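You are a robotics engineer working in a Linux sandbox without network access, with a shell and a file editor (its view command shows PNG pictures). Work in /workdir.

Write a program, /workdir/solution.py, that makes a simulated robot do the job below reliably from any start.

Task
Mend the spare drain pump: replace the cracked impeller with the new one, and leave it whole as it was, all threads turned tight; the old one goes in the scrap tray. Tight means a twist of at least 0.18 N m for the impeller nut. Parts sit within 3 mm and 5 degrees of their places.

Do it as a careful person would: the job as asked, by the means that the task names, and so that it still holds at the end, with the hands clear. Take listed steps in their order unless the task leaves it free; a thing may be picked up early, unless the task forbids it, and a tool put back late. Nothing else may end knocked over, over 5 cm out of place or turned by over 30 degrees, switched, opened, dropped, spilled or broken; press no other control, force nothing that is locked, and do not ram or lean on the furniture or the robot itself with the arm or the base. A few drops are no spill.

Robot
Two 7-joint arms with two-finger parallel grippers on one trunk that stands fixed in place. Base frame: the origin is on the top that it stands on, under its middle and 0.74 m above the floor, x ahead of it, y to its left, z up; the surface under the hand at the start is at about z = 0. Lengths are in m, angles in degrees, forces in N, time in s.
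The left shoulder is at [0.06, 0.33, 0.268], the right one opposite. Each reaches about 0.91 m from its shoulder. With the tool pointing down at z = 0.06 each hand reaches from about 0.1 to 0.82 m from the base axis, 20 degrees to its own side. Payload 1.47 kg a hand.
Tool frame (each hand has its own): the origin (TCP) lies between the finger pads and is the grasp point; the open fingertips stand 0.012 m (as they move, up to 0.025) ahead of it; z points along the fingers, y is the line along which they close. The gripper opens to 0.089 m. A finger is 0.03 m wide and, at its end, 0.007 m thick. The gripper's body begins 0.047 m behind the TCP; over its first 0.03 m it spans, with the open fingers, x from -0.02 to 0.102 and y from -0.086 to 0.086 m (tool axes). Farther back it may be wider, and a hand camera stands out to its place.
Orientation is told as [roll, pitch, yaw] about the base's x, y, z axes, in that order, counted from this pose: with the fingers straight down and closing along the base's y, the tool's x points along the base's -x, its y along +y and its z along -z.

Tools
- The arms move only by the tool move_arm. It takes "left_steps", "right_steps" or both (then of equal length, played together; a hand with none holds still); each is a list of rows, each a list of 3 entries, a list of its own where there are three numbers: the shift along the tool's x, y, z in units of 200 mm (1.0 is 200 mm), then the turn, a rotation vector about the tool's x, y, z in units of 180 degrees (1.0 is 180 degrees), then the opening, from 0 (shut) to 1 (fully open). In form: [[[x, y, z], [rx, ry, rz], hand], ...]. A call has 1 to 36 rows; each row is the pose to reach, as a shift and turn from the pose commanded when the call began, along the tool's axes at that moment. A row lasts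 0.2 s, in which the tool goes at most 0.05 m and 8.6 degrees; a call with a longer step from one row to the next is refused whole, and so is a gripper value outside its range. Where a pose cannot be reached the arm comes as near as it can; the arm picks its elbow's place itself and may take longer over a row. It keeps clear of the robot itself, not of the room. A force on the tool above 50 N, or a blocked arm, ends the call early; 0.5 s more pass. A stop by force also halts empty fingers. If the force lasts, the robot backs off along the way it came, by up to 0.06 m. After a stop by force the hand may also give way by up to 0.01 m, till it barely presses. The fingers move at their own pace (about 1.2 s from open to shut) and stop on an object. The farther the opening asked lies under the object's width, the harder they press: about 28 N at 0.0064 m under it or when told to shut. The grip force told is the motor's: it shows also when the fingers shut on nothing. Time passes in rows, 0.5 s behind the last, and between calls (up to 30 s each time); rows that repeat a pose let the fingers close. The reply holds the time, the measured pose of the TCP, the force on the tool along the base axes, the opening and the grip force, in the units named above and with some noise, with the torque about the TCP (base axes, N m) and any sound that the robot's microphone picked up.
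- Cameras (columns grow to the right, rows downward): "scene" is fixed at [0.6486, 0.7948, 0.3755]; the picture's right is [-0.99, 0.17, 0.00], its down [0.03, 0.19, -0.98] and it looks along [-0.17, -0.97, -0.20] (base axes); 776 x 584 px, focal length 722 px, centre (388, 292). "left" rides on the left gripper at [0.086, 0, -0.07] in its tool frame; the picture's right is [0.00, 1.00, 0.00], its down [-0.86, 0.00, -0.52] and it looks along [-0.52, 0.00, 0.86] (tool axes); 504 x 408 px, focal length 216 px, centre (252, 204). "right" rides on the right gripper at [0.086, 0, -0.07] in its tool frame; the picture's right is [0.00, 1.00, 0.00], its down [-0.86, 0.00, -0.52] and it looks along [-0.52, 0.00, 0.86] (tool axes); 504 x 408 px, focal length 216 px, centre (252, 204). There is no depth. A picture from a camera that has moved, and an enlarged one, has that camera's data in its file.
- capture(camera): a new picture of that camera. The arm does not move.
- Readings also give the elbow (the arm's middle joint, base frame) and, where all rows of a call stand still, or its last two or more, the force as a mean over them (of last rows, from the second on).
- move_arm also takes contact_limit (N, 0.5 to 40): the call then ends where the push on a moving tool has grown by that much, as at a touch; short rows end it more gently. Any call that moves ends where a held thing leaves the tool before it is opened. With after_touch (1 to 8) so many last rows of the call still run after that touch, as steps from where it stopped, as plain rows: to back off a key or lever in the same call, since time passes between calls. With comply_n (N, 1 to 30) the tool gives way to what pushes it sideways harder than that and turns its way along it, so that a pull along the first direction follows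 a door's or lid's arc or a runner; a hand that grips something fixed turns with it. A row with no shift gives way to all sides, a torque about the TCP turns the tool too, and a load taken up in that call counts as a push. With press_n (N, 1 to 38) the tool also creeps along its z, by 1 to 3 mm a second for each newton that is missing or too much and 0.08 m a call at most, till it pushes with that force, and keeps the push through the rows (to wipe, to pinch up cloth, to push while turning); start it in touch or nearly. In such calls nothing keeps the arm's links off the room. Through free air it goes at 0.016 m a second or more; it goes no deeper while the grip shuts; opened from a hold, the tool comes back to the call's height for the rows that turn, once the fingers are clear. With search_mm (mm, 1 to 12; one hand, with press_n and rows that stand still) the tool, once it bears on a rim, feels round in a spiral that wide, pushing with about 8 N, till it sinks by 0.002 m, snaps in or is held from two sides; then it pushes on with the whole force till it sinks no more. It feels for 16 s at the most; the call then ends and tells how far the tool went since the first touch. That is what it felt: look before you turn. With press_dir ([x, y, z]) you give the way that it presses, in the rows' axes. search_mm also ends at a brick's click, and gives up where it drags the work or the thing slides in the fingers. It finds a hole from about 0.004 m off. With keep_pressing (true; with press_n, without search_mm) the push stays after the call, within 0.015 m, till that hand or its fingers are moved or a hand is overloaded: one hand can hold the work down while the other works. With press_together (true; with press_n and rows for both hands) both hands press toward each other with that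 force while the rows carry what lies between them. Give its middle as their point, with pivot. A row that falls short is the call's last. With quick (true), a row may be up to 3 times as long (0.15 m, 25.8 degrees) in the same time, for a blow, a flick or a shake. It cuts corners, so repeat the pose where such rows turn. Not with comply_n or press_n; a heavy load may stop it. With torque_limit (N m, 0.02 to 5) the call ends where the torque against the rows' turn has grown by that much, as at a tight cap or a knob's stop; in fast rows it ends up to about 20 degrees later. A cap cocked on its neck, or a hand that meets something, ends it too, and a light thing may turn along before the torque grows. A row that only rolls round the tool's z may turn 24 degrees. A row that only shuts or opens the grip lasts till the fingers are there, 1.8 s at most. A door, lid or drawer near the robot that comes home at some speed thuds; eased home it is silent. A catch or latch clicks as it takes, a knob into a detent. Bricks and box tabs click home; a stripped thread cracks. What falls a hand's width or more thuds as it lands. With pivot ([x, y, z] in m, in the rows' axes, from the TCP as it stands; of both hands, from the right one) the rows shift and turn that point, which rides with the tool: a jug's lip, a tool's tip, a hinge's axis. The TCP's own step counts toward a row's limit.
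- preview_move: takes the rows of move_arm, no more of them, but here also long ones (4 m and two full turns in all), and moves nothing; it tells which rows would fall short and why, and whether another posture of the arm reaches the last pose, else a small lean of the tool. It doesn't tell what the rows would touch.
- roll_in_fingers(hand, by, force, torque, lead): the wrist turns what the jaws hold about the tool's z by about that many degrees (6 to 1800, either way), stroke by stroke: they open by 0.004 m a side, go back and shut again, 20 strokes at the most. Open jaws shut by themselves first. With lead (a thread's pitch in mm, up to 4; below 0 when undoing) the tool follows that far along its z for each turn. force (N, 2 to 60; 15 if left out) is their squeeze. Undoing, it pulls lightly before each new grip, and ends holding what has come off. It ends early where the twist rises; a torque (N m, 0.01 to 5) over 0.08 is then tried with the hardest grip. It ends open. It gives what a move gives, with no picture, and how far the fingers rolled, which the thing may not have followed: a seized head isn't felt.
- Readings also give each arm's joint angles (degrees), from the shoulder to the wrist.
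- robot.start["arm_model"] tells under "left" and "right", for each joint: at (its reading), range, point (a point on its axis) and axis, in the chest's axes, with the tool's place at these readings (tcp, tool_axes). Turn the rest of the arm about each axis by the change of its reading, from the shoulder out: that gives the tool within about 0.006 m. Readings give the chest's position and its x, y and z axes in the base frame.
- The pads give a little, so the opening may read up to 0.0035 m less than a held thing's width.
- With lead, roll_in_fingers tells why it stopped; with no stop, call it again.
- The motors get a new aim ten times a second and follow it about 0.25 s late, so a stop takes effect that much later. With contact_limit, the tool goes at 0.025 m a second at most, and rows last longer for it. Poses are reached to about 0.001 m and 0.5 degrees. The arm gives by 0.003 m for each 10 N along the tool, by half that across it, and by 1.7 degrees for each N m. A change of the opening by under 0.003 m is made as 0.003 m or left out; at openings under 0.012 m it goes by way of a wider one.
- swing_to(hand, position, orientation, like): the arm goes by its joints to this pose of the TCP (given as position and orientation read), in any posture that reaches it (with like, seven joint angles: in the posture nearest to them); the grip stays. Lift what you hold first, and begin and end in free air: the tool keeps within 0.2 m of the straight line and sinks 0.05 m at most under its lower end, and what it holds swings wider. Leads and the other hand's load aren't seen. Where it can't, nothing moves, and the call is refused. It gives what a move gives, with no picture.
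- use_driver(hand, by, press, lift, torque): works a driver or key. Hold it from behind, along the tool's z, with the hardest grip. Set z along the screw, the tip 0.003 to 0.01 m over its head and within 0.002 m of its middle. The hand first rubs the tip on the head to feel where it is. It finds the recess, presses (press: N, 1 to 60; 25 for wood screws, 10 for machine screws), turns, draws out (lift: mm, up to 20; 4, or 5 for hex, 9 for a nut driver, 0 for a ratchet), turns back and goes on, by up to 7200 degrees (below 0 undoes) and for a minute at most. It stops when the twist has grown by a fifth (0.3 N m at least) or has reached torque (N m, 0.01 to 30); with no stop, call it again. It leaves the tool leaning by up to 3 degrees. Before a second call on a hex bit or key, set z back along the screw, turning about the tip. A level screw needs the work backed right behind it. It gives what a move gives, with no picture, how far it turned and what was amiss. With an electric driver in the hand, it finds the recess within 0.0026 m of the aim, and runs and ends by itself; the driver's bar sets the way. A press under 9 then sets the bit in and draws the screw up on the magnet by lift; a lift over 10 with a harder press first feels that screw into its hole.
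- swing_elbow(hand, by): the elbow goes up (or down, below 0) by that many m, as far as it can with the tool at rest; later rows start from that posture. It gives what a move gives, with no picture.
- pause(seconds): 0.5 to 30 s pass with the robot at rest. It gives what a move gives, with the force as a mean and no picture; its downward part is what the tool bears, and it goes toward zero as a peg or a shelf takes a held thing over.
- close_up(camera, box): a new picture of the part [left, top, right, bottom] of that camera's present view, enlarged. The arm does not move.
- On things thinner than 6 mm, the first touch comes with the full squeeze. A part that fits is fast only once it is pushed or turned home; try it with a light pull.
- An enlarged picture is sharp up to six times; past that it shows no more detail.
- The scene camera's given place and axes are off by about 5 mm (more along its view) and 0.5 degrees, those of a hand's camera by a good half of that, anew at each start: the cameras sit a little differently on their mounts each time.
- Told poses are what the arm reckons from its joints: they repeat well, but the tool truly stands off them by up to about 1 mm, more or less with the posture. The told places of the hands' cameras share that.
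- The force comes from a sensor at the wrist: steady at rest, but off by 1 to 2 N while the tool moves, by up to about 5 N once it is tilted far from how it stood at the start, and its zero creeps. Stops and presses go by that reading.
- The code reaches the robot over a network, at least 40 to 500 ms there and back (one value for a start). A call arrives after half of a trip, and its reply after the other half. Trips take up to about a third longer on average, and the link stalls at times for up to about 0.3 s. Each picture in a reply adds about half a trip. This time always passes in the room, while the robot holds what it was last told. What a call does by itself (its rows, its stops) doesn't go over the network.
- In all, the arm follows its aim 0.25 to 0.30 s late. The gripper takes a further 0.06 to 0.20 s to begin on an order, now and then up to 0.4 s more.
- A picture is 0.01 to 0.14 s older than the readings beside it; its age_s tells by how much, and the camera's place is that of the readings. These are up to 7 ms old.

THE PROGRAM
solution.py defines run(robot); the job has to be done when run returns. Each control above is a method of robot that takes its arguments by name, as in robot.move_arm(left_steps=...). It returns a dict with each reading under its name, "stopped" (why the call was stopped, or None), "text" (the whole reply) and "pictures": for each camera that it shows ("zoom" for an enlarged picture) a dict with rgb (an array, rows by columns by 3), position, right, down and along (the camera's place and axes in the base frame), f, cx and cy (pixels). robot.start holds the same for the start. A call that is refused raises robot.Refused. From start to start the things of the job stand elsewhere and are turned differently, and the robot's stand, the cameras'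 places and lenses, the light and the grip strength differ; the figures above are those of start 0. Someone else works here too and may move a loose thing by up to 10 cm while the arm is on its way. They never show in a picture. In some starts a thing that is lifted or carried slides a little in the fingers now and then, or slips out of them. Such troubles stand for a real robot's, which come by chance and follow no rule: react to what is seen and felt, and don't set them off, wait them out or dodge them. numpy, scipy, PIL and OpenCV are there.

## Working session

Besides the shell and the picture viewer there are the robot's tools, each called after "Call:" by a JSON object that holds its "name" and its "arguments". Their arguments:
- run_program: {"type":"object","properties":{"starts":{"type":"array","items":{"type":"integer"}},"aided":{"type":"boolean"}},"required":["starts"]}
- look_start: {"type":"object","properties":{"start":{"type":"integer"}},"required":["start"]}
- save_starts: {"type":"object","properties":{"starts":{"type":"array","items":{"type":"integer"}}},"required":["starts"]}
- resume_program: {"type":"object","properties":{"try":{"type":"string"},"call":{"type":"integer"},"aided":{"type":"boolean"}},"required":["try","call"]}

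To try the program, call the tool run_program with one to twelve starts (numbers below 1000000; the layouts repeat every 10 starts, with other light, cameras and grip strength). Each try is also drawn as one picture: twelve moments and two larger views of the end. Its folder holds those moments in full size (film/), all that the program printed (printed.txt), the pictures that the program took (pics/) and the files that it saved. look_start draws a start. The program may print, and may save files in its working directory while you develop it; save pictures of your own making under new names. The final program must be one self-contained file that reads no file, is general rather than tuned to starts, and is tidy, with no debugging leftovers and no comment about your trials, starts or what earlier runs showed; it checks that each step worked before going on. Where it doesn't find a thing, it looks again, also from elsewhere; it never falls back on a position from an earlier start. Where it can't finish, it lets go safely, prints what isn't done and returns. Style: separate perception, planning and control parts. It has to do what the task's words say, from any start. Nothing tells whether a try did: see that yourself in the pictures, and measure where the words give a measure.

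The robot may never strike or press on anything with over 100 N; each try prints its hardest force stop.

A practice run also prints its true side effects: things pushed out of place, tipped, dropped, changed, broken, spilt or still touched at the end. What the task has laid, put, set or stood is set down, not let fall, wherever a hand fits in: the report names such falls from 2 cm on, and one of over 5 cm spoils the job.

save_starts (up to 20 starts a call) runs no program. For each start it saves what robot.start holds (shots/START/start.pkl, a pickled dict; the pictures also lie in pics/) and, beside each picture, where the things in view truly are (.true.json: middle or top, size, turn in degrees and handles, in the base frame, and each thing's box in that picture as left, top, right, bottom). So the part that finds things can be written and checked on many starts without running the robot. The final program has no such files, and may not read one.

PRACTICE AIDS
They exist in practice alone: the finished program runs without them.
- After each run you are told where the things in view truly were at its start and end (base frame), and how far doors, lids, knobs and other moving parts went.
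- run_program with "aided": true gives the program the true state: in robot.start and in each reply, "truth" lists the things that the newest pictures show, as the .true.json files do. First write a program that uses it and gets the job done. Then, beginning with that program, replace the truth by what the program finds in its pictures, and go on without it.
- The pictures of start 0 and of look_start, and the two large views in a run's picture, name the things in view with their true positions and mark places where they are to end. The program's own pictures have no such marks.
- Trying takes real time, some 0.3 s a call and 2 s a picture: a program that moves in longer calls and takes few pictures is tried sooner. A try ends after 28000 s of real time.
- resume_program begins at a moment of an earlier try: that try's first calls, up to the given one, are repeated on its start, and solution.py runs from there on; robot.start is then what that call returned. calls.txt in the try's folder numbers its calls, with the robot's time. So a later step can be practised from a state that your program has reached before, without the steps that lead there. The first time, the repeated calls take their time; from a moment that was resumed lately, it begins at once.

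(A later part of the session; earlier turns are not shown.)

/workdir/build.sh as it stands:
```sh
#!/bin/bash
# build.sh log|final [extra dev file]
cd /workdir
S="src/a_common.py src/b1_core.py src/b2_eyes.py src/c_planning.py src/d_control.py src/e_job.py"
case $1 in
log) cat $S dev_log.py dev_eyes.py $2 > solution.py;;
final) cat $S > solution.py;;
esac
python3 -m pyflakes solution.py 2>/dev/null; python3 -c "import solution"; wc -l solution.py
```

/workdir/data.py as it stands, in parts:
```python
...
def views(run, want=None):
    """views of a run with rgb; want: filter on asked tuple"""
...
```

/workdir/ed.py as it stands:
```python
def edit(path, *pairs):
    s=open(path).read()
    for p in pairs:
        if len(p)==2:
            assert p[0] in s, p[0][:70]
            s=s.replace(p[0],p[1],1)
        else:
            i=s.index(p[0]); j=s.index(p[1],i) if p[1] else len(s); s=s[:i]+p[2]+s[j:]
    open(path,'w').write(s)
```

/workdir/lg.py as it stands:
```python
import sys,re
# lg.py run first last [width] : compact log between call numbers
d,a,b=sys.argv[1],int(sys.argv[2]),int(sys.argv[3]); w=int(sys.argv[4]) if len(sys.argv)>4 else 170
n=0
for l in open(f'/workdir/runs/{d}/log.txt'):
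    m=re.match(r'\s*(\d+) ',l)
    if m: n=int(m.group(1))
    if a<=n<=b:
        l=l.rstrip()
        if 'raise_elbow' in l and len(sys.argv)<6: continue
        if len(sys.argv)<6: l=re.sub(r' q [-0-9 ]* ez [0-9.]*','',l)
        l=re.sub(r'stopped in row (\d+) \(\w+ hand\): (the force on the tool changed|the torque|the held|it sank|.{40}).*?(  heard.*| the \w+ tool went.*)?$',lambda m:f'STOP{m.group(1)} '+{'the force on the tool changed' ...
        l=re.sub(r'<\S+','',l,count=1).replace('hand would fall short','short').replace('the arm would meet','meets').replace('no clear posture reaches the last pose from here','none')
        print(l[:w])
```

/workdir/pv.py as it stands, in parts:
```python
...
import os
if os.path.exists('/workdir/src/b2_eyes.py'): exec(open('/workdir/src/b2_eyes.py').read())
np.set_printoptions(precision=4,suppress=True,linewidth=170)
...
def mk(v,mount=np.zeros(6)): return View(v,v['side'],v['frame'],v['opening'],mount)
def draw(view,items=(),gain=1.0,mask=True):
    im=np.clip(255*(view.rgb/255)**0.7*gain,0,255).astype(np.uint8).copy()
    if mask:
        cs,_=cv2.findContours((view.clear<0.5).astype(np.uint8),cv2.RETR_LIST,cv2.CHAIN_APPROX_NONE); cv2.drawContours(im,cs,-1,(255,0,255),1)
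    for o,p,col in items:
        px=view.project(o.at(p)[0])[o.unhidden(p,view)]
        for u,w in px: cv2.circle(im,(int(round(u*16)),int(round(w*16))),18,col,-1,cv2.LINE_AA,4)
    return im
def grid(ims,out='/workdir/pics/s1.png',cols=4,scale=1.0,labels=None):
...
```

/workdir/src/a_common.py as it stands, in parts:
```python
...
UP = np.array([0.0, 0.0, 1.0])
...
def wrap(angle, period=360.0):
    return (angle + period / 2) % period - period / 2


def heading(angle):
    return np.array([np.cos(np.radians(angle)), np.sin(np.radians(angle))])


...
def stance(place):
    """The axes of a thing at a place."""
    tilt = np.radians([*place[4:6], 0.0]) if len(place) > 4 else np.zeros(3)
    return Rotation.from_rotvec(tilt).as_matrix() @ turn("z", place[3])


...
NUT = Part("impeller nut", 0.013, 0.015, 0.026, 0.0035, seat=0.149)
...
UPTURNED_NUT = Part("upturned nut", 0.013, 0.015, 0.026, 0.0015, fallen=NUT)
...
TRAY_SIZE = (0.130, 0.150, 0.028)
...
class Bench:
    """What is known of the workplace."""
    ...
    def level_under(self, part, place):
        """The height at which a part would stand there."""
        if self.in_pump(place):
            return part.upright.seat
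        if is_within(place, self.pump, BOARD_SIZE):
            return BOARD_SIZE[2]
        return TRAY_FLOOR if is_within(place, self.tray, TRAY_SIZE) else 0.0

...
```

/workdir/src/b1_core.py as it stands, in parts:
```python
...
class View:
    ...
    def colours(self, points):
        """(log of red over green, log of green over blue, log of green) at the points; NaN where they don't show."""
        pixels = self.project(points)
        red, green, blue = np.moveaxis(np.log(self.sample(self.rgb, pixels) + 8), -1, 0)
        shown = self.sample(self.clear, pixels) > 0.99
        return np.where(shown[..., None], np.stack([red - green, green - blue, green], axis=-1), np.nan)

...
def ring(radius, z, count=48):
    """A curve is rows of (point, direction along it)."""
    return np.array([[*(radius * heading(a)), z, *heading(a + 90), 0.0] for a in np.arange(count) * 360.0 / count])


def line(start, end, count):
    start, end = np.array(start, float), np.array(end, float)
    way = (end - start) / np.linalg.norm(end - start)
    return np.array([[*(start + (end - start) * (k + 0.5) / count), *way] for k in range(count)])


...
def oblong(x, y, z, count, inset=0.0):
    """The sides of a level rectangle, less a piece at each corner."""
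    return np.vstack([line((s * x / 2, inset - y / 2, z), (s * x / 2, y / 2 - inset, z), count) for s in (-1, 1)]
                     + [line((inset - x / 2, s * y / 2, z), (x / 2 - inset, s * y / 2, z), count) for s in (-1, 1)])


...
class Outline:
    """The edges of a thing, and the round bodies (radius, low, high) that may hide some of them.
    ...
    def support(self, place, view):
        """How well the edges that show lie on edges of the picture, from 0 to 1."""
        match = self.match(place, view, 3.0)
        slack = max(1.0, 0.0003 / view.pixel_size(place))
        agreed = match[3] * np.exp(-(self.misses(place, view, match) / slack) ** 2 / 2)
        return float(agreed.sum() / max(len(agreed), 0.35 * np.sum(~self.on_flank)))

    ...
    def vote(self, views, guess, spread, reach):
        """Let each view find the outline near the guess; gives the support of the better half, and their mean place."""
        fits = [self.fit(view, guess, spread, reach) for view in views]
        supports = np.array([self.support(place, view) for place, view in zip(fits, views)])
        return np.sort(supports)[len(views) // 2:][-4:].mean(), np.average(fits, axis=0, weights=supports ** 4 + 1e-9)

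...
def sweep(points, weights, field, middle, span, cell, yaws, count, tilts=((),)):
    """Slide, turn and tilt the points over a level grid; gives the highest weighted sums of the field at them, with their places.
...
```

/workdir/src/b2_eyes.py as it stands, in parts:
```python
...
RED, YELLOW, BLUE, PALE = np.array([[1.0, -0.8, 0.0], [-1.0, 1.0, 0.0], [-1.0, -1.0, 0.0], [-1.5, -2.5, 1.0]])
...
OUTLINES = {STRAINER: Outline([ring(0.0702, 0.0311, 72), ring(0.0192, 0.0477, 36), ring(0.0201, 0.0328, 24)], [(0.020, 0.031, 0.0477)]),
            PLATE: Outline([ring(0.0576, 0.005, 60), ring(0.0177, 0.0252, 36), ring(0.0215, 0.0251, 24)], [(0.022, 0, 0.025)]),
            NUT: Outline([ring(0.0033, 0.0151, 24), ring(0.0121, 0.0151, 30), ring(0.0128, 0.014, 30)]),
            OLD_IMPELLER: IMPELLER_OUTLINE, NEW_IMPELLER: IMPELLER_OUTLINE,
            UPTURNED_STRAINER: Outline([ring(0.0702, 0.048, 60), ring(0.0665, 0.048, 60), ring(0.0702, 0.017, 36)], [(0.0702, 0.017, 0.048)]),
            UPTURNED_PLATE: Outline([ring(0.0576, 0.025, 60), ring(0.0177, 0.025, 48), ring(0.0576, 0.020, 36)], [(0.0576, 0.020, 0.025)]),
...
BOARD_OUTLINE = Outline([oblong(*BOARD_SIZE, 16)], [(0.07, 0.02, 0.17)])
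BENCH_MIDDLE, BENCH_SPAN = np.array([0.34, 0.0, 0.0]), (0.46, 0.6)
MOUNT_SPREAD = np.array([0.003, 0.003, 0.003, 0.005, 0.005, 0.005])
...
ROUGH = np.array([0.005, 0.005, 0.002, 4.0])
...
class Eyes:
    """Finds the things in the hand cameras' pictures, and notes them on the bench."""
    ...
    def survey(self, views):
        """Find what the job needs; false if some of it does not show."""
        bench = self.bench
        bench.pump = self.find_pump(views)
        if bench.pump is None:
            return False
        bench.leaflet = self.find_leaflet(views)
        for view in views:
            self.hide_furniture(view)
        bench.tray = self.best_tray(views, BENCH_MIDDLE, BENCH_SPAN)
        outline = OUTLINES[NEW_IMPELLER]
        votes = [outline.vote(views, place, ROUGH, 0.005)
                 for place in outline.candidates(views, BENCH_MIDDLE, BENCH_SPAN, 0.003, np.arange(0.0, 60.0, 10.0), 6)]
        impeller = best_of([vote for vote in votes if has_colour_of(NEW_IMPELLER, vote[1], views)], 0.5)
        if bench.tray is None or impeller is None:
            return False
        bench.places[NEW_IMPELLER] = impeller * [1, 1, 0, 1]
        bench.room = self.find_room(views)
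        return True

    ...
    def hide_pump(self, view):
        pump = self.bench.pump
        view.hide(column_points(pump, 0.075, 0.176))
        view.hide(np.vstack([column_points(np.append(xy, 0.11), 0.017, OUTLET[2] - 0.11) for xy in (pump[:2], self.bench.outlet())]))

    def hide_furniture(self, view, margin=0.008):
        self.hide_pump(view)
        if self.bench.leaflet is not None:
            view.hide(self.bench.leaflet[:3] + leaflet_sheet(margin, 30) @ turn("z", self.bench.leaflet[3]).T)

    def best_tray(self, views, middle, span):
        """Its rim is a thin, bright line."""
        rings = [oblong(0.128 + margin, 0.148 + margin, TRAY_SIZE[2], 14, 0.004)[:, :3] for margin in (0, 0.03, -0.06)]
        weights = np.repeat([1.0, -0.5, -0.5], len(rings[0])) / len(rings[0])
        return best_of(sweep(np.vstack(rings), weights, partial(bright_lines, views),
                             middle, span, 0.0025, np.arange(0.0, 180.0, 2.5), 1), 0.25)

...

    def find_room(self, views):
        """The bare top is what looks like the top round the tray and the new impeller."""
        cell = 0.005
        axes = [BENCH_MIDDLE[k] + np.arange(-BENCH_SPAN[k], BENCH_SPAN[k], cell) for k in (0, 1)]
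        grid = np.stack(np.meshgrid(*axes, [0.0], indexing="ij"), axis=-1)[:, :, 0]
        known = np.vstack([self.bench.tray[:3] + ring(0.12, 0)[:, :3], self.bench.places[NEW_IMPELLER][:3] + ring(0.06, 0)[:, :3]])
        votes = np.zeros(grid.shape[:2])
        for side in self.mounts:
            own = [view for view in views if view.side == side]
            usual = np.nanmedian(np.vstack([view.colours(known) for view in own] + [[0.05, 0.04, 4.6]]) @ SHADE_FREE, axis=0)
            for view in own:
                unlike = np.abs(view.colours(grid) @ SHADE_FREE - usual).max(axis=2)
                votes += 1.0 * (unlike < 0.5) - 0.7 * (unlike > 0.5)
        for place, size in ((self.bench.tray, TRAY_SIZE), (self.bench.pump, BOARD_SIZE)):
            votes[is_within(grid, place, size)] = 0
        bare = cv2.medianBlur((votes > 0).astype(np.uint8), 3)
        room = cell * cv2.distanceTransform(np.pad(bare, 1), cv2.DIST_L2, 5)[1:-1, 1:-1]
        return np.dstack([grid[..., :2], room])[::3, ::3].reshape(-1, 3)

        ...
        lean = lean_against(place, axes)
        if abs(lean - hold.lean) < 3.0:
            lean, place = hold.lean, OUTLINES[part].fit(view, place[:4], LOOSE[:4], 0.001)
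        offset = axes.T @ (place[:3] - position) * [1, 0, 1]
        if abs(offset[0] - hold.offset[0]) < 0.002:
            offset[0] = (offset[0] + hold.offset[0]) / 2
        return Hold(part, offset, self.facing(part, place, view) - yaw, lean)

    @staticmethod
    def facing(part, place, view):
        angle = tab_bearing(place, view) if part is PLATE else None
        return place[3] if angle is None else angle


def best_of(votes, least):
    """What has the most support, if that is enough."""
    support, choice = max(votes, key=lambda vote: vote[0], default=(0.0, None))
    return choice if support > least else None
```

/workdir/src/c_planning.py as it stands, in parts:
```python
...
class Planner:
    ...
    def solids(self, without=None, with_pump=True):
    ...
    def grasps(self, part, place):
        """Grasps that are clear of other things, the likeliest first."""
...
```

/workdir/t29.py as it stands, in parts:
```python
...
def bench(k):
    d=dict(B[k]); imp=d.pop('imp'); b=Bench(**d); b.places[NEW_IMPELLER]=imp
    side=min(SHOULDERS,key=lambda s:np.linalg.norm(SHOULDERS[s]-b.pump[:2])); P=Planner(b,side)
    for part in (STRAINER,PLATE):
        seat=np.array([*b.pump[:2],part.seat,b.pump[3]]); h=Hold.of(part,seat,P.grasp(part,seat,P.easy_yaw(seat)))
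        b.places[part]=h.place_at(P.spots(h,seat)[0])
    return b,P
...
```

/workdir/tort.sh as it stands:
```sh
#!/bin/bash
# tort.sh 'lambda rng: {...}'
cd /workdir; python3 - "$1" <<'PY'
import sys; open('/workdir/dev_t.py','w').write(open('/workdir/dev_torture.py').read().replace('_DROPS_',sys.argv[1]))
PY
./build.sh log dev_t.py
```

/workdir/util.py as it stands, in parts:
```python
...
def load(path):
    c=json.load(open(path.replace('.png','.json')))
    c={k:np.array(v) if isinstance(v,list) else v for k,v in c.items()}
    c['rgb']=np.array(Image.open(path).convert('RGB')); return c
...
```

View /workdir/pics/s1.png

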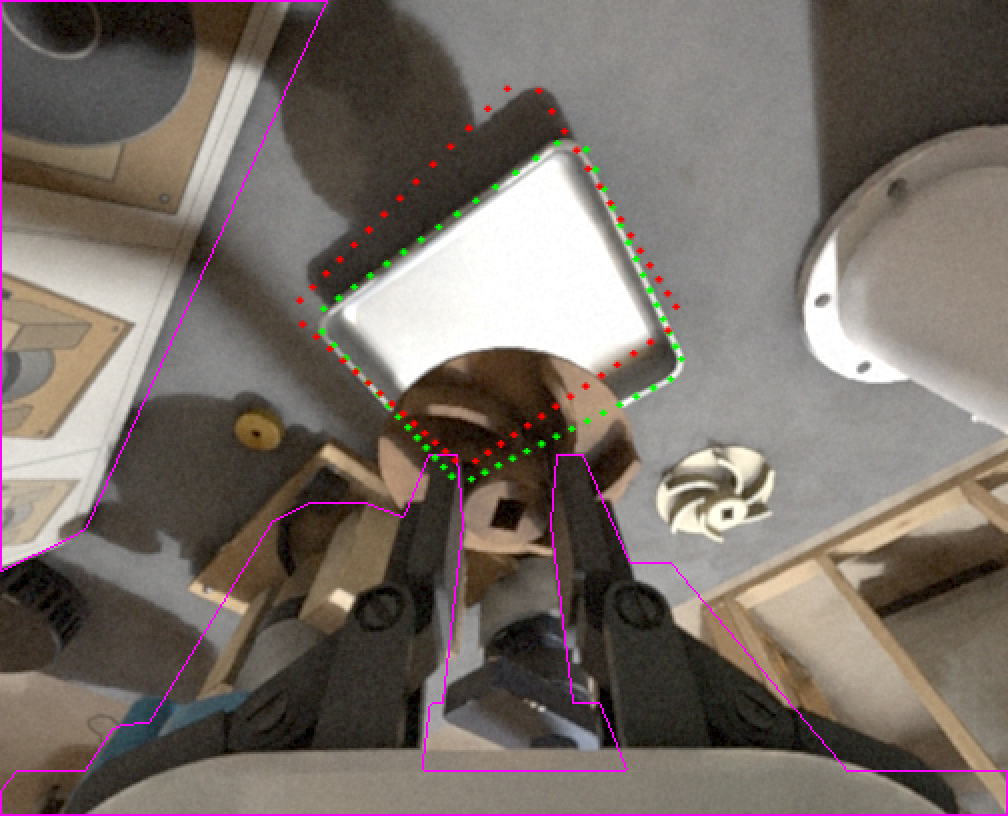

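```bash
cd /workdir && cat > e3.py <<'E'
from ed import edit
edit('src/b2_eyes.py',
("BENCH_MIDDLE, BENCH_SPAN =","TRAY_OUTLINE = Outline([oblong(*np.subtract(TRAY_SIZE, [wall, wall, 0]), 14, 0.012) for wall in (0.0, 0.005)])\nBENCH_MIDDLE, BENCH_SPAN ="),
("bench.tray = self.best_tray(views, BENCH_MIDDLE, BENCH_SPAN)","bench.tray = best_of(self.trays(views, BENCH_MIDDLE, BENCH_SPAN), 0.25)"),
("    def best_tray(","    def find_room(",'''    @staticmethod
    def trays(views, middle, span):
        """Where the tray may stand: its rim is a thin, bright line."""
        rings = [oblong(0.128 + margin, 0.148 + margin, TRAY_SIZE[2], 14, 0.004)[:, :3] for margin in (0, 0.03, -0.06)]
        weights = np.repeat([1.0, -0.5, -0.5], len(rings[0])) / len(rings[0])
        return sweep(np.vstack(rings), weights, partial(bright_lines, views), middle, span, 0.0025, np.arange(0.0, 180.0, 2.5), 4)

    def find_tray(self, view):
        """See, from above its known place, where the tray stands by now."""
        self.hide_furniture(view)
        guesses = [self.bench.tray] + [place for score, place in self.trays([view], self.bench.tray, 0.12) if score > 0.2]
        self.bench.tray = best_of([TRAY_OUTLINE.vote([view], guess, ROUGH * [1, 1, 0, 1], 0.003) for guess in guesses], -1.0)

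'''))
E
python3 e3.py; cat > t31.py <<'E'
from pv import *
import pickle,glob
TR={0:(.374,.104,9),3:(.201,-.1,1),8:(.257,-.187,149),5:(.191,-.151,168),6:(.178,-.15,147),7:(.205,-.183,3)}
B=pickle.load(open('benches.pkl','rb')); rng=np.random.default_rng(1)
for r in sorted(glob.glob('runs/02[4-9]*')+glob.glob('runs/030*')):
    r=os.path.basename(r); k=int(r[-1])
    for v in data.views(r,lambda a:a[0]=='tray'):
        out=[]
        for off in (0,0.03,0.08):
            d=B[k]; b=Bench(d['pump'],d['tray']+[*off*heading(rng.uniform(0,360)),0,off*200],d['leaflet']); view=mk(v,v.get('mount',np.zeros(6))); Eyes(b).find_tray(view)
            t=np.array(TR.get(k,d['tray'][[0,1,3]])); out.append(f"{np.round((b.tray[:2]-t[:2])*1000)} {wrap(b.tray[3]-t[2],180):.0f} {TRAY_OUTLINE.support(b.tray,view):.2f}")
        print(r[-2:],*out,sep=' | ')
E
python3 t31.py
```

```text
35 | [1. 0.] 0 0.57 | [3. 0.] 0 0.53 | [ 3. -0.] 0 0.52
40 | [ 0. -0.] -1 0.77 | [ 0. -0.] -1 0.76 | [-0. -0.] -1 0.77
41 | [ 0. -1.] 1 0.65 | [ 0. -1.] 1 0.66 | [ -9. -12.] -89 0.54
42 | [-0.  0.] -2 0.60 | [ 1. -1.] -2 0.61 | [-0.  0.] -2 0.60
43 | [-1. -0.] -0 0.54 | [-2. -1.] 1 0.51 | [-2. -2.] 1 0.49
44 | [2. 2.] 0 0.74 | [2. 2.] 0 0.74 | [2. 2.] 0 0.74
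45 | [-4.  1.] 1 0.62 | [-4.  1.] 1 0.62 | [-4.  1.] 1 0.62
46 | [0. 1.] 0 0.68 | [0. 1.] 0 0.69 | [0. 1.] 0 0.68
47 | [-1. -1.] -0 0.68 | [-1. -1.] -0 0.68 | [-1. -1.] -0 0.68
48 | [-1.  0.] 0 0.68 | [-1.  0.] -0 0.71 | [-1. -0.] -0 0.71
49 | [-3. -1.] 0 0.66 | [-3. -1.] 0 0.66 | [-3. -1.] 0 0.67
50 | [ 1. -2.] -0 0.68 | [0. 1.] -1 0.76 | [0. 1.] -1 0.76
53 | [1. 1.] -2 0.48 | [ 10. -16.] 87 0.47 | [ 1. -5.] -1 0.48
61 | [-1. -1.] 0 0.61 | [-2. -1.] 0 0.64 | [-2. -1.] 0 0.64
53 | [1. 0.] -1 0.60 | [0. 0.] -0 0.58 | [1. 0.] -1 0.59
58 | [-1. -0.] -0 0.67 | [-1. -0.] -0 0.67 | [-1.  0.] 1 0.67
60 | [ 0. -0.] -1 0.77 | [ 0. -0.] -0 0.77 | [ 0. -0.] -0 0.77
70 | [-1. -0.] -1 0.75 | [-1. -0.] -1 0.75 | [-1. -0.] -1 0.75
55 | [-0. -1.] 1 0.66 | [ 2. -1.] 1 0.55 | [ 2. -1.] 1 0.55
56 | [-0.  0.] 0 0.68 | [-14.  -3.] 90 0.49 | [-14.  -3.] 90 0.49
58 | [-0. -1.] -0 0.68 | [-1. -1.] -0 0.67 | [-0. -1.] -0 0.68
```

```bash
cd /workdir && cat > t32.py <<'E'
from t29 import *
import sys
ims=[]
for k in [(0,2,5),(1,4,7)][int(sys.argv[1])]:
    b,P=bench(k); im=np.zeros((460,600,3),np.uint8); px=lambda p:(int(300-(p[1]-b.pump[1])*800),int(250-(p[0]-b.pump[0])*800))
    for x,y,r in b.room: cv2.circle(im,px((x,y)),6,(40,40,40) if r>0 else (0,0,0),-1)
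    for p,q in b.places.items(): cv2.circle(im,px(q),int(p.radius*800),(255,255,255),1)
    cv2.circle(im,px(b.pump),56,(0,150,255),2); S=P.solids(); n=f=0
    for x in np.arange(-.21,.28,.03):
      for y in np.arange(-.3,.31,.03):
        p=np.array([b.pump[0]+x,b.pump[1]+y,0,0.]); p[2]=b.level_under(NUT,p)
        if p[0]<-0.08 or p[0]>0.6 or p[1]>0.41: continue
        if min((p[:3]+UP*.0135)@s[:,:3].T.__sub__(0).__add__(0)[:, :].__mul__(1).__add__(0).__getitem__(slice(None))@np.eye(len(s)) -s[:,3] .T if False else (s[:,:3]@(p[:3]+UP*.0135)-s[:,3]).max() for s in S)<0.012: continue
        G=P.grasps(UPTURNED_NUT,p); n+=1; f+=not G
        cv2.circle(im,px(p),6,(0,200,0) if len(G)>3 else (220,220,0) if G else (255,0,0),-1)
    print(k,n,f,flush=True); ims.append(im)
grid(ims,out=f'pics/s{sys.argv[1]}.png',cols=3,scale=0.85)
E
sed -i 's/if min((p\[:3\]+UP\*.0135)@s.*if False else /if min(/' t32.py; (python3 t32.py 0 & python3 t32.py 1; wait); python3 -c "
from PIL import Image
a,b=Image.open('pics/s0.png'),Image.open('pics/s1.png'); s=Image.new('RGB',(a.width,a.height*2)); s.paste(a,(0,0)); s.paste(b,(0,a.height)); s.save('pics/s2.png')"
```

```text
0 136 16
1 182 19
2 194 19
4 170 16
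5 183 19
7 177 20
```

View /workdir/pics/s2.png

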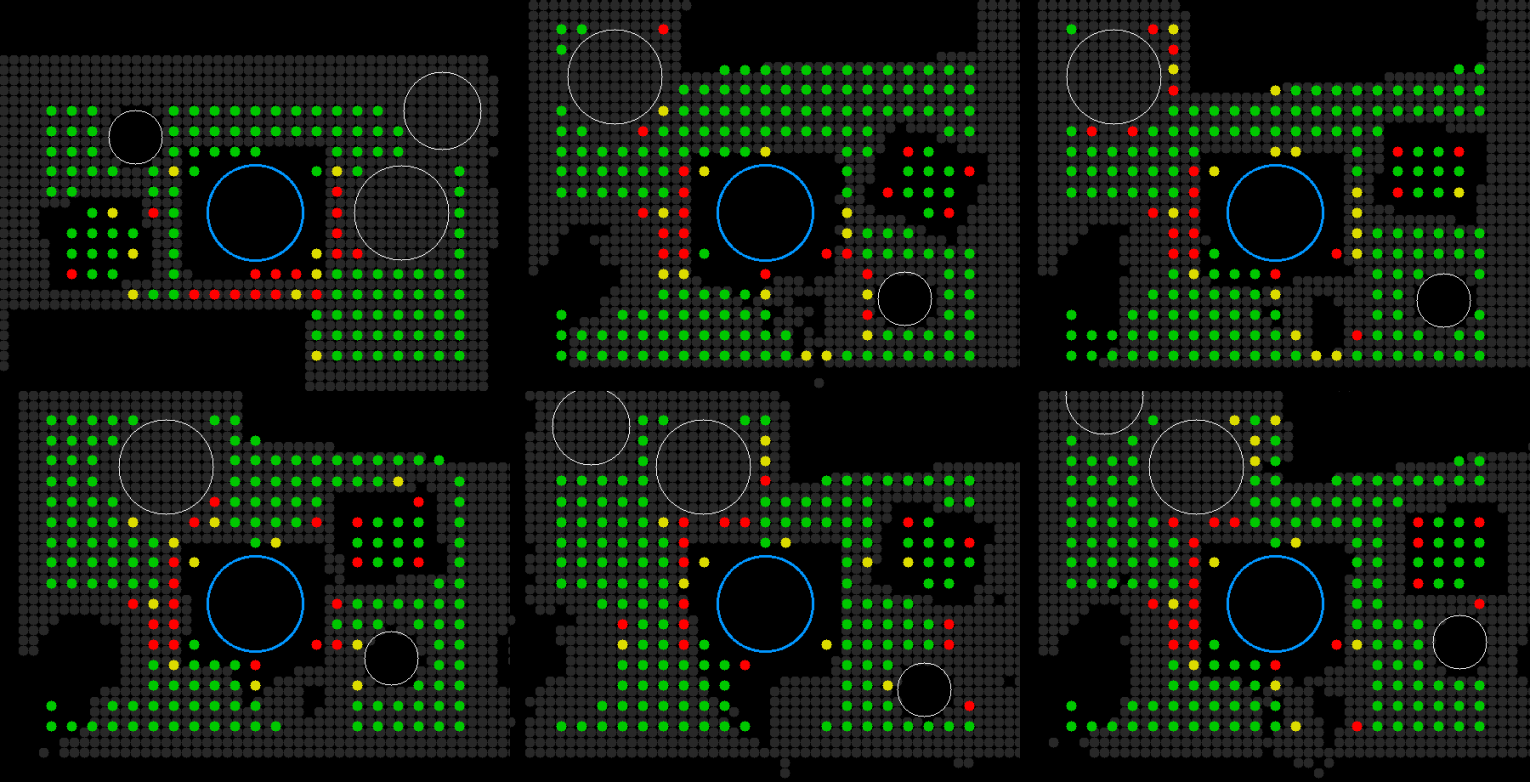

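```bash
cd /workdir && grep -n 'best_tray' dev_*.py; ./tort.sh 'lambda rng: {NUT:(int(rng.integers(1,3)),rng.uniform(.055,.08))}'
```

```text
1967 solution.py
```

Call:
{"name": "run_program", "arguments": {"starts": [58,55,56,57], "aided": true}}

```text
start 58: the program ran to its end; ended at 489 s after 268 calls; force stops 1, the hardest at 54 N; side effects: none; picture: runs/031_start58/film.png
truly, at the start (base frame, m): new impeller middle [0.08, -0.2, 0.012], turned -50.0 degrees; pump strainer middle [0.13, 0.03, 0.168], turned -90.0 degrees; scrap tray inside top [0.257, -0.187, 0.004], turned -121.0 degrees; drain pump leaflet middle [0.476, -0.176, 0.133], turned -93.0 degrees; scrap tray middle [0.257, -0.187, 0.014], turned -121.0 degrees
truly, at the end (base frame, m): new impeller middle [0.13, 0.03, 0.138], turned 90.0 degrees; inlet plate middle [0.298, 0.011, 0.013], turned -30.0 degrees; impeller nut middle [0.162, 0.013, 0.151], turned -57.0 degrees; pump strainer middle [0.33, 0.165, 0.024], turned -43.0 degrees; cracked impeller middle [0.256, -0.187, 0.016], turned -81.0 degrees; scrap tray inside top [0.257, -0.187, 0.004], turned -121.0 degrees; scrap tray middle [0.257, -0.187, 0.014], turned -121.0 degrees
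sight_strainer 15 !! plan {'impeller nut': (2, 0.06403814940494573)}
fit_nut 156 !! drop impeller nut d 0.07 z 0.22
fit_nut 160 Trouble: the impeller nut slipped from the fingers.
fit_nut 192 Trouble: the fingers missed the upturned nut.
fit_nut 204 Trouble: the impeller nut slipped from the fingers.
fit_nut 225 Trouble: the fingers missed the nut on its side.
withdraw 268 Not done: tighten the nut; put back the inlet plate; put back the strainer.

start 55: the program ran to its end; ended at 492 s after 242 calls; force stops 0; side effects: none; picture: runs/031_start55/film.png
truly, at the start (base frame, m): new impeller middle [0.0, -0.17, 0.012], turned 152.0 degrees; pump strainer middle [0.13, 0.08, 0.168], turned -90.0 degrees; scrap tray inside top [0.191, -0.151, 0.004], turned -102.0 degrees; drain pump leaflet middle [0.424, -0.006, 0.133], turned -83.0 degrees
truly, at the end (base frame, m): new impeller middle [0.13, 0.08, 0.137], turned -90.0 degrees; impeller nut middle [0.13, 0.08, 0.157], turned 29.0 degrees; pump strainer middle [0.13, 0.08, 0.168], turned -92.0 degrees; cracked impeller middle [0.192, -0.151, 0.016], turned -59.0 degrees; scrap tray inside top [0.191, -0.151, 0.004], turned -102.0 degrees; drain pump leaflet middle [0.424, -0.006, 0.133], turned -83.0 degrees
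sight_strainer 15 !! plan {'impeller nut': (2, 0.06632256170115515)}
fit_nut 158 !! drop impeller nut d 0.06 z 0.22
fit_nut 162 Trouble: the impeller nut slipped from the fingers.
withdraw 242 The pump is mended.

start 56: the program ran to its end; ended at 1325 s after 545 calls; force stops 0; side effects: none; picture: runs/031_start56/film.png
truly, at the start (base frame, m): new impeller middle [0.012, -0.179, 0.012], turned 174.0 degrees; pump strainer middle [0.13, 0.08, 0.168], turned -90.0 degrees; scrap tray inside top [0.178, -0.15, 0.004], turned -123.0 degrees; drain pump leaflet middle [0.436, -0.176, 0.133], turned -99.0 degrees
truly, at the end (base frame, m): 
sight_strainer 15 !! plan {'impeller nut': (1, 0.07902414922751458)}
nut_off 104 !! drop impeller nut d 0.08 z 0.23
nut_off 108 Trouble: the impeller nut slipped from the fingers.
fit_nut 182 Trouble: the impeller nut can't be made out.
withdraw 545 Not done: tighten the nut; put back the inlet plate; put back the strainer.

start 57: the program ran to its end; ended at 583 s after 294 calls; force stops 0; side effects: none; picture: runs/031_start57/film.png
truly, at the start (base frame, m): new impeller middle [0.071, -0.195, 0.012], turned -12.0 degrees; inlet plate middle [0.126, 0.08, 0.155], turned -90.0 degrees; pump strainer middle [0.13, 0.08, 0.168], turned -90.0 degrees; scrap tray inside top [0.205, -0.183, 0.004], turned -87.0 degrees; drain pump leaflet middle [0.438, -0.146, 0.133], turned -80.0 degrees
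truly, at the end (base frame, m): new impeller middle [0.13, 0.08, 0.137], turned 89.0 degrees; inlet plate middle [0.125, 0.079, 0.155], turned -90.0 degrees; pump strainer middle [0.13, 0.08, 0.168], turned -93.0 degrees; cracked impeller middle [0.205, -0.186, 0.016], turned -59.0 degrees; scrap tray inside top [0.205, -0.186, 0.004], turned -89.0 degrees
sight_strainer 15 !! plan {'impeller nut': (1, 0.05969547726759026)}
nut_off 107 !! drop impeller nut d 0.07 z 0.23
nut_off 111 Trouble: the impeller nut slipped from the fingers.
withdraw 294 The pump is mended.
```

```bash
cd /workdir; python3 lg.py 031_start58 160 268 165 | grep -v 'grip 3' | cut -c1-165 | head -100
```

```text
160 274.2 l check_grip 2 p 0.1297 0.0292 0.2588 o -0.1 -0.2 -136.7 F -0.2 0.8 -0.5 Tz 0.0 w 0.0887 g 0.1 |
Trouble: the impeller nut slipped from the fingers.
      suspects impeller nut [ 0.14  -0.556  0.003  0.   ] [ 0.248 -0.456  0.003  0.   ] [ 0.18  -0.512  0.003  0.   ] true ([0.164, 0.018, 0.151], 89)
      measure impeller nut [  0.1594   0.027    0.1576 300.2336   0.4451   0.6699] 0.53 err [-4.6  9.  14.1] 93.2 tilt 89
164 283.8 l travel 18 p 0.1298 0.0296 0.3002 o 0.1 0.2 102.9 F -0.1 0.8 0.0 Tz 0.0 w 0.0887 g 0.0 |
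      suspects impeller nut [0.1578 0.0175 0.149  0.    ] [-0.12   0.512  0.003  0.   ] [0.556 0.52  0.003 0.   ] true ([0.164, 0.018, 0.151], 89)
      measure nut on its side [ 0.1608  0.0126  0.149  25.8686] 0.57 err [-3.2 -5.4 11. ] 178.9 tilt 89
      measure impeller nut [ -0.1386   0.5063   0.     300.2306] 0.0 err [-302.6  488.3 -143.5] 93.2 tilt 89
      measure impeller nut [  0.5518   0.5239   0.     300.2305] 0.0 err [ 387.8  505.9 -143.5] 93.2 tilt 89
170 297.0 l travel 8 p 0.1296 0.0293 0.3001 o 0.1 0.1 -136.5 F -0.2 0.6 -0.1 Tz -0.01 w 0.0887 g 0.0 |
      suspects impeller nut [ 0.096 -0.564  0.003  0.   ] [0.1618 0.0255 0.149  0.    ] [ 0.248 -0.46   0.003  0.   ] true ([0.164, 0.018, 0.151], 89)
      measure nut on its side [ 0.1628  0.0211  0.149  26.4452] 0.58 err [-1.2  3.1 11. ] 179.4 tilt 89
175 310.7 l travel 32 p 0.1493 0.0145 0.242 o 0.2 -11.9 26.3 F -0.2 1.7 -0.1 Tz -0.05 w 0.0887 g 0.1 |
      measure upturned nut [ 0.1642  0.0182  0.1418 26.4551 -2.8951  4.7436] 0.51 err [ 0.8  0.6 -1.7] 179.5 tilt 89
178 321.0 l travel 22 p 0.1856 0.0142 0.2278 o -0.1 -16.0 168.6 F 0.3 1.1 -0.3 Tz 0.03 w 0.0887 g 0.3 |
      measure impeller nut [ 0.1419  0.0266  0.1441 26.4621 -2.5029  1.1672] 0.73 err [-21.9   8.9   0.6] 179.5 tilt 89
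181 327.5 l travel 5 p 0.1373 0.0284 0.2336 o -0.1 12.3 165.0 F 0.8 0.6 -0.2 Tz -0.03 w 0.0887 g 0.0 |
      measure impeller nut [ 0.1331  0.0303  0.1427 26.4622  9.6963  1.1121] 0.6 err [-30.7  11.   -0.9] 179.5 tilt 89
184 335.5 l travel 12 p 0.1304 0.0296 0.2308 o -0.1 0.0 103.0 F 0.5 0.5 0.1 Tz -0.01 w 0.0887 g 0.2 |
      measure upturned nut [ 0.1307  0.0257  0.1443 26.4534 -0.0322 -0.4005] 0.53 err [-33.3   7.7   0.8] 179.5 tilt 89
187 342.6 l travel 3 p 0.1342 0.0106 0.2311 o -0.2 -12.0 103.2 F 0.4 0.5 -0.2 Tz 0.0 w 0.0887 g 0.0 |
      measure upturned nut [ 0.1305  0.0254  0.1429 26.4582  1.2259  2.1738] 0.57 err [-33.2   7.3  -0.6] 179.5 tilt 89
190 351.2 l grip 6 contact=5 p 0.1324 0.0175 0.1889 o -0.3 -11.6 103.2 F 0.0 0.6 0.7 Tz -0.02 w 0.0483 g 0.1 | STOP4 touch
191 352.0 l grip 1 p 0.1322 0.0183 0.1918 o 0.1 -12.2 103.1 F 0.2 0.9 -0.1 Tz 0.0 w 0.0483 g 0.0 |
Trouble: the fingers missed the upturned nut.
194 359.9 l travel 25 p 0.1263 0.0327 0.2303 o 0.1 -12.1 -57.1 F 0.3 0.8 0.2 Tz -0.03 w 0.0884 g 0.0 |
      measure upturned nut [ 0.1268  0.0338  0.1451 26.4578  2.0002  2.608 ] 0.56 err [-36.9  15.5   1.6] 179.5 tilt 89
198 369.9 l grip 6 contact=5 p 0.1289 0.0304 0.1735 o 0.1 -12.1 -57.1 F 0.1 1.0 0.1 Tz -0.03 w 0.0483 g 0.2 |
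199 371.5 l grip 1 p 0.1299 0.0298 0.1772 o -0.1 -12.1 -57.0 F 3.1 3.3 5.9 Tz -0.06 w 0.0054 g 27.8 |
200 373.1 l lift 5 p 0.1299 0.0298 0.1772 o -0.1 -12.1 -57.0 F 6.7 -16.3 -27.2 Tz -0.02 w 0.0054 g 28.1 |
201 374.0 l lift 1 p 0.1288 0.0311 0.1796 o 0.0 -12.0 -57.1 F 0.0 0.4 -0.1 Tz -0.02 w 0.0054 g 28.1 | STOP1 the force on the tool passed its limit a
203 377.1 l travel 31 p 0.1425 0.0564 0.2098 o -0.3 -6.8 -44.0 F 0.1 1.1 0.2 Tz -0.03 w 0.0 g 21.0 | STOP4 LEFT
204 379.3 l check_grip 2 p 0.1425 0.0562 0.2496 o -0.1 -6.8 -44.0 F -0.2 0.7 -0.1 Tz -0.02 w 0.0887 g 0.0 |
Trouble: the impeller nut slipped from the fingers.
      suspects impeller nut [ 0.18  -0.508  0.003  0.   ] [ 0.18  -0.524  0.003  0.   ] [ 0.136 -0.56   0.003  0.   ] true ([0.162, 0.013, 0.151], 90)
      measure nut on its side [ 0.1404  0.0131  0.1626 34.136   0.      0.    ] 0.45 err [-21.6   0.1  24.6] -179.9 tilt 90
      measure impeller nut [  0.7673   0.2044   0.     -44.0771] 0.0 err [ 605.3  191.4 -143.5] 101.9 tilt 90
      measure impeller nut [  0.6061   0.1488   0.     -44.0774] 0.0 err [ 444.1  135.8 -143.5] 101.9 tilt 90
210 395.2 l travel 24 p 0.1459 0.0517 0.3 o -0.2 -0.1 107.3 F 0.1 0.9 0.0 Tz -0.02 w 0.0887 g 0.0 |
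      suspects impeller nut [0.1618 0.0135 0.149  0.    ] [0.6   0.504 0.003 0.   ] [-0.116  0.532  0.003  0.   ] true ([0.162, 0.013, 0.151], 90)
      measure nut on its side [ 0.1597  0.0101  0.149  36.6536] 0.62 err [-2.3 -2.9 11. ] -177.3 tilt 90
214 404.2 l travel 14 p 0.1478 0.0006 0.242 o 0.0 -11.8 36.5 F 0.1 0.4 -0.1 Tz -0.01 w 0.0887 g 0.0 |
      measure impeller nut [ 0.1535  0.008   0.1355 36.6629 -3.5404 10.6086] 0.61 err [-7.1 -4.6 -8.2] -177.3 tilt 90
217 413.9 l travel 18 p 0.1627 0.0024 0.2221 o -0.2 -7.0 146.4 F 0.1 0.9 0.3 Tz 0.01 w 0.0887 g 0.1 |
      measure nut on its side [ 0.1584  0.0129  0.1345 34.458   0.      0.    ] 0.74 err [-3.6 -0.1 -3.5] -179.5 tilt 90
220 419.7 l travel 17 p 0.1456 0.0046 0.2268 o -0.1 -12.3 34.5 F 0.0 0.6 0.1 Tz -0.02 w 0.0887 g 0.1 |
      measure nut on its side [ 0.1622  0.0124  0.1362 28.7351  0.      0.    ] 0.72 err [ 0.2 -0.6 -1.8] 174.7 tilt 90
223 424.6 l grip 6 contact=5 p 0.1581 0.0093 0.1821 o -0.1 -11.9 34.6 F 1.5 1.1 0.2 Tz -0.05 w 0.0483 g 0.0 | STOP5 touch
224 425.4 l grip 1 p 0.157 0.0084 0.1845 o -0.1 -11.9 34.6 F 0.2 1.4 0.0 Tz -0.04 w 0.049 g 0.0 |
Trouble: the fingers missed the nut on its side.
227 429.3 l travel 5 p 0.1494 0.0052 0.2286 o 0.0 -11.9 28.8 F -0.1 0.8 0.2 Tz -0.02 w 0.0887 g 0.0 |
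      measure nut on its side [ 0.162   0.0122  0.1362 33.8494  0.      0.    ] 0.81 err [-0.  -0.8 -1.8] 179.8 tilt 90
230 434.9 l grip 6 contact=5 p 0.1585 0.0098 0.1762 o 0.0 -11.9 28.7 F 0.5 0.4 0.4 Tz -0.01 w 0.049 g 0.0 | STOP6 touch
231 435.9 l grip 1 p 0.1573 0.0099 0.1789 o 0.1 -11.9 28.6 F 0.5 0.6 0.6 Tz -0.02 w 0.049 g 0.0 |
Trouble: the fingers missed the nut on its side.
234 439.5 l travel 5 p 0.15 0.0039 0.2288 o -0.2 -12.3 33.8 F 0.2 0.5 -0.3 Tz -0.02 w 0.0887 g 0.0 |
      measure nut on its side [ 0.1613  0.012   0.1362 33.4945  0.      0.    ] 0.78 err [-0.7 -1.  -1.8] -179.5 tilt 89
237 445.1 l grip 6 contact=5 p 0.1588 0.009 0.1761 o -0.1 -12.2 33.7 F -0.3 1.4 1.2 Tz -0.04 w 0.0483 g 0.1 | STOP6 touch
238 445.9 l grip 1 p 0.1587 0.0092 0.1777 o -0.2 -12.3 33.8 F 2.6 0.2 -1.4 Tz -0.08 w 0.0479 g 0.2 |
Trouble: the fingers missed the nut on its side.
241 449.7 l travel 5 p 0.1493 0.0039 0.2287 o 0.0 -12.3 33.8 F 0.3 0.9 -0.3 Tz -0.02 w 0.0887 g 0.1 |
      measure nut on its side [ 0.1614  0.0121  0.1363 33.2847  0.      0.    ] 0.78 err [-0.6 -0.9 -1.7] -179.7 tilt 89
244 455.2 l grip 6 contact=5 p 0.1591 0.0095 0.1761 o 0.1 -11.8 33.7 F 0.8 0.5 0.3 Tz -0.02 w 0.0483 g 0.0 | STOP6 touch
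245 456.0 l grip 1 p 0.1589 0.01 0.1784 o 0.0 -11.9 33.6 F 3.1 3.1 1.1 Tz -0.16 w 0.049 g 0.1 |
Trouble: the fingers missed the nut on its side.
248 459.7 l travel 5 p 0.1487 0.0033 0.2285 o 0.1 -12.2 33.0 F 0.2 1.0 0.4 Tz -0.02 w 0.0887 g 0.0 |
      measure nut on its side [ 0.1612  0.0122  0.1363 34.1666  0.      0.    ] 0.75 err [-0.8 -0.8 -1.7] -178.8 tilt 89
251 465.1 l grip 6 contact=5 p 0.1567 0.0095 0.1828 o -0.1 -11.9 33.1 F 1.2 0.9 0.2 Tz -0.04 w 0.049 g 0.0 | STOP5 touch
252 465.9 l grip 1 p 0.1565 0.0084 0.1858 o -0.1 -11.9 33.1 F 0.5 0.6 -0.1 Tz -0.01 w 0.049 g 0.1 |
Trouble: the fingers missed the nut on its side.
255 469.5 l travel 5 p 0.149 0.0033 0.2285 o 0.0 -11.9 34.1 F 0.3 0.3 0.4 Tz -0.01 w 0.0887 g 0.1 |
      measure nut on its side [ 0.161   0.012   0.1364 33.5405  0.      0.    ] 0.8 err [-1.  -1.  -1.6] -179.5 tilt 89
258 475.2 l grip 6 contact=5 p 0.1586 0.0098 0.1761 o -0.1 -11.9 34.1 F 1.6 0.3 1.5 Tz -0.04 w 0.0479 g 0.1 | STOP6 touch
259 476.0 l grip 1 p 0.1583 0.0101 0.1778 o -0.1 -12.1 34.1 F 3.7 0.6 -1.9 Tz -0.09 w 0.0483 g 0.1 |
Trouble: the fingers missed the nut on its side.
262 479.6 l travel 5 p 0.1482 0.0029 0.229 o 0.1 -12.0 33.6 F 0.1 0.9 0.1 Tz -0.02 w 0.0887 g 0.0 |
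      measure nut on its side [ 0.161   0.0119  0.1361 33.3474  0.      0.    ] 0.79 err [-1.  -1.1 -1.9] -179.7 tilt 89
265 484.8 l grip 6 contact=5 p 0.1563 0.0083 0.1829 o -0.1 -11.9 33.6 F 1.6 0.7 0.4 Tz -0.03 w 0.049 g 0.1 | STOP5 touch
266 485.6 l grip 1 p 0.1562 0.0088 0.1861 o -0.1 -11.9 33.6 F 0.2 0.8 -0.2 Tz -0.03 w 0.049 g 0.1 |
Trouble: the fingers missed the nut on its side.
=== withdraw call 267 t 486.7
268 488.9 l withdraw 5 p 0.145 0.0015 0.3997 o 0.0 -12.2 33.4 F 0.1 0.5 0.2 Tz -0.02 w 0.0887 g 0.0 |
Not done: tighten the nut; put back the inlet plate; put back the strainer.
```

```bash
cd /workdir && python3 lg.py 031_start56 108 112 165 | cut -c1-165;  python3 lg.py 031_start56 152 185 165 | cut -c1-165 | head -40
```

```text
108 244.2 l check_grip 2 p 0.27 0.0151 0.2711 o 0.2 0.0 -176.2 F -0.4 0.6 0.2 Tz -0.01 w 0.0887 g 0.0 |
Trouble: the impeller nut slipped from the fingers.
      suspects impeller nut [0.352 0.    0.003 0.   ] [-0.048 -0.588  0.003  0.   ] [ 0.048 -0.524  0.003  0.   ] true None
      measure impeller nut [  0.3505   0.0002   0.     258.2933] 0.84 true None
=== scrap_impeller call 110 t 244.2
112 252.6 l travel 16 p 0.129 0.0817 0.2262 o 0.0 -0.1 105.6 F -0.6 0.2 0.3 Tz 0.0 w 0.0887 g 0.0 |
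154 333.4 l travel 7 p 0.3263 0.0042 0.0854 o -0.1 -18.2 -8.4 F -0.4 0.7 -0.4 Tz -0.02 w 0.0887 g 0.0 |
      measure impeller nut [  0.3503   0.0002   0.     258.2922] 0.0 true None
      suspects impeller nut true None
158 342.8 l travel 25 p 0.3509 0.0002 0.2997 o 0.0 -0.1 131.7 F -0.5 0.4 0.1 Tz -0.01 w 0.0887 g 0.1 |
      suspects impeller nut [0.352 0.    0.003 0.   ] [0.1096 0.096  0.155  0.    ] [0.1016 0.104  0.149  0.    ] true None
      measure upturned nut [  0.3502   0.0002   0.     258.2915] 0.78 true None
162 353.8 l travel 27 p 0.3267 0.0043 0.0863 o 0.0 -17.9 -8.6 F -0.5 1.1 -0.1 Tz -0.04 w 0.0887 g 0.0 |
      measure impeller nut [  0.3502   0.0002   0.     258.2915] 0.0 true None
      suspects impeller nut true None
166 362.8 l travel 25 p 0.3507 0.001 0.3 o 0.2 0.0 131.5 F -0.1 0.6 -0.1 Tz 0.0 w 0.0887 g 0.0 |
      suspects impeller nut [0.352 0.    0.003 0.   ] [0.136 0.232 0.003 0.   ] [0.0976 0.1    0.149  0.    ] true None
      measure upturned nut [  0.3501   0.0004  -0.     258.291 ] 0.81 true None
170 373.9 l travel 27 p 0.3266 0.0038 0.0861 o 0.1 -18.1 -8.9 F -0.7 0.9 -0.3 Tz -0.03 w 0.0887 g 0.1 |
      measure impeller nut [  0.3501   0.0004   0.     258.291 ] 0.0 true None
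      suspects impeller nut true None
174 383.1 l travel 25 p 0.3503 0.0006 0.3002 o 0.1 -0.1 131.2 F -0.6 0.3 0.0 Tz 0.0 w 0.0887 g 0.0 |
      suspects impeller nut [0.352 0.    0.003 0.   ] [0.136 0.232 0.003 0.   ] [0.0976 0.1    0.149  0.    ] true None
      measure upturned nut [  0.3504   0.0003   0.     258.291 ] 0.8 true None
178 394.1 l travel 27 p 0.3273 0.0037 0.0856 o 0.1 -18.2 -8.4 F -0.3 0.5 0.2 Tz -0.01 w 0.0887 g 0.1 |
      measure impeller nut [  0.3504   0.0003   0.     258.291 ] 0.0 true None
      suspects impeller nut true None
182 403.6 l travel 25 p 0.3503 0.0007 0.3005 o -0.2 0.1 131.3 F -0.3 0.4 0.1 Tz 0.0 w 0.0887 g 0.1 |
      suspects impeller nut [0.352 0.    0.003 0.   ] [0.136 0.232 0.003 0.   ] [0.1136 0.108  0.155  0.    ] true None
      measure upturned nut [  0.3502   0.0002   0.     258.2919] 0.8 true None
Trouble: the impeller nut can't be made out.
```

```bash
cd /workdir && cat > t33.py <<'E'
from pv import *
import pickle
ims=[];lab=[]
v=[v for v in data.views('031_start56',lambda a:a[0]=='measure' and 'nut' in a[1]) if v['result'][0]==0][0]
view=mk(v,v['mount']); b=Bench(**pickle.loads(v['bench'])); Eyes(b).hide_pump(view); print('clear share',view.clear.mean()); ims.append(draw(view)); lab.append('56')
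W={w.name:w for w in NUT.ways}
for v in data.views('031_start58',lambda a:a[0]=='measure' and 'nut' in a[1])[2:19]:
    s,n,p=v['result']
    if s<0.5: continue
    view=mk(v,v['mount']); w=W[n]; c=view.colours(p[:3]+ring(0.65*.013,.0075,24)[:,:3]@stance(p).T); d=c@YELLOW
    print(n,round(s,2),np.round(np.linalg.norm(p[:2]-[.13,.03]),3),p[2].round(3),np.nanpercentile(d,[15,50,80]).round(2),np.nanmedian(c,axis=0).round(2))
    ims.append(draw(view,[(OUTLINES[w],p,(0,255,0))])); lab.append(f'{n} {s:.2f}')
grid(ims[:12],cols=4,scale=.7,labels=lab)
E
python3 t33.py
```

```text
clear share 0.0
impeller nut 0.53 0.03 0.158 [0.16 0.33 0.61] [0.29 0.62 4.38]
nut on its side 0.57 0.035 0.149 [0.16 0.49 0.54] [0.31 0.7  4.49]
nut on its side 0.58 0.034 0.149 [0.25 0.5  0.58] [0.24 0.73 4.62]
upturned nut 0.51 0.036 0.142 [0.49 0.58 0.67] [0.36 0.95 4.48]
impeller nut 0.73 0.012 0.144 [0.02 0.08 0.22] [0.1  0.18 5.36]
impeller nut 0.6 0.003 0.143 [0.07 0.1  0.11] [-0.    0.1   5.46]
upturned nut 0.53 0.004 0.144 [0.13 0.14 0.15] [0.01 0.16 5.56]
upturned nut 0.57 0.005 0.143 [0.13 0.14 0.15] [0.01 0.16 5.45]
upturned nut 0.56 0.005 0.145 [0.12 0.14 0.16] [0.01 0.16 5.46]
nut on its side 0.62 0.036 0.149 [0.16 0.5  0.56] [0.26 0.71 4.67]
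impeller nut 0.61 0.032 0.135 [0.15 0.31 0.65] [0.21 0.52 4.58]
nut on its side 0.74 0.033 0.134 [0.17 0.55 0.68] [0.16 0.65 4.38]
```

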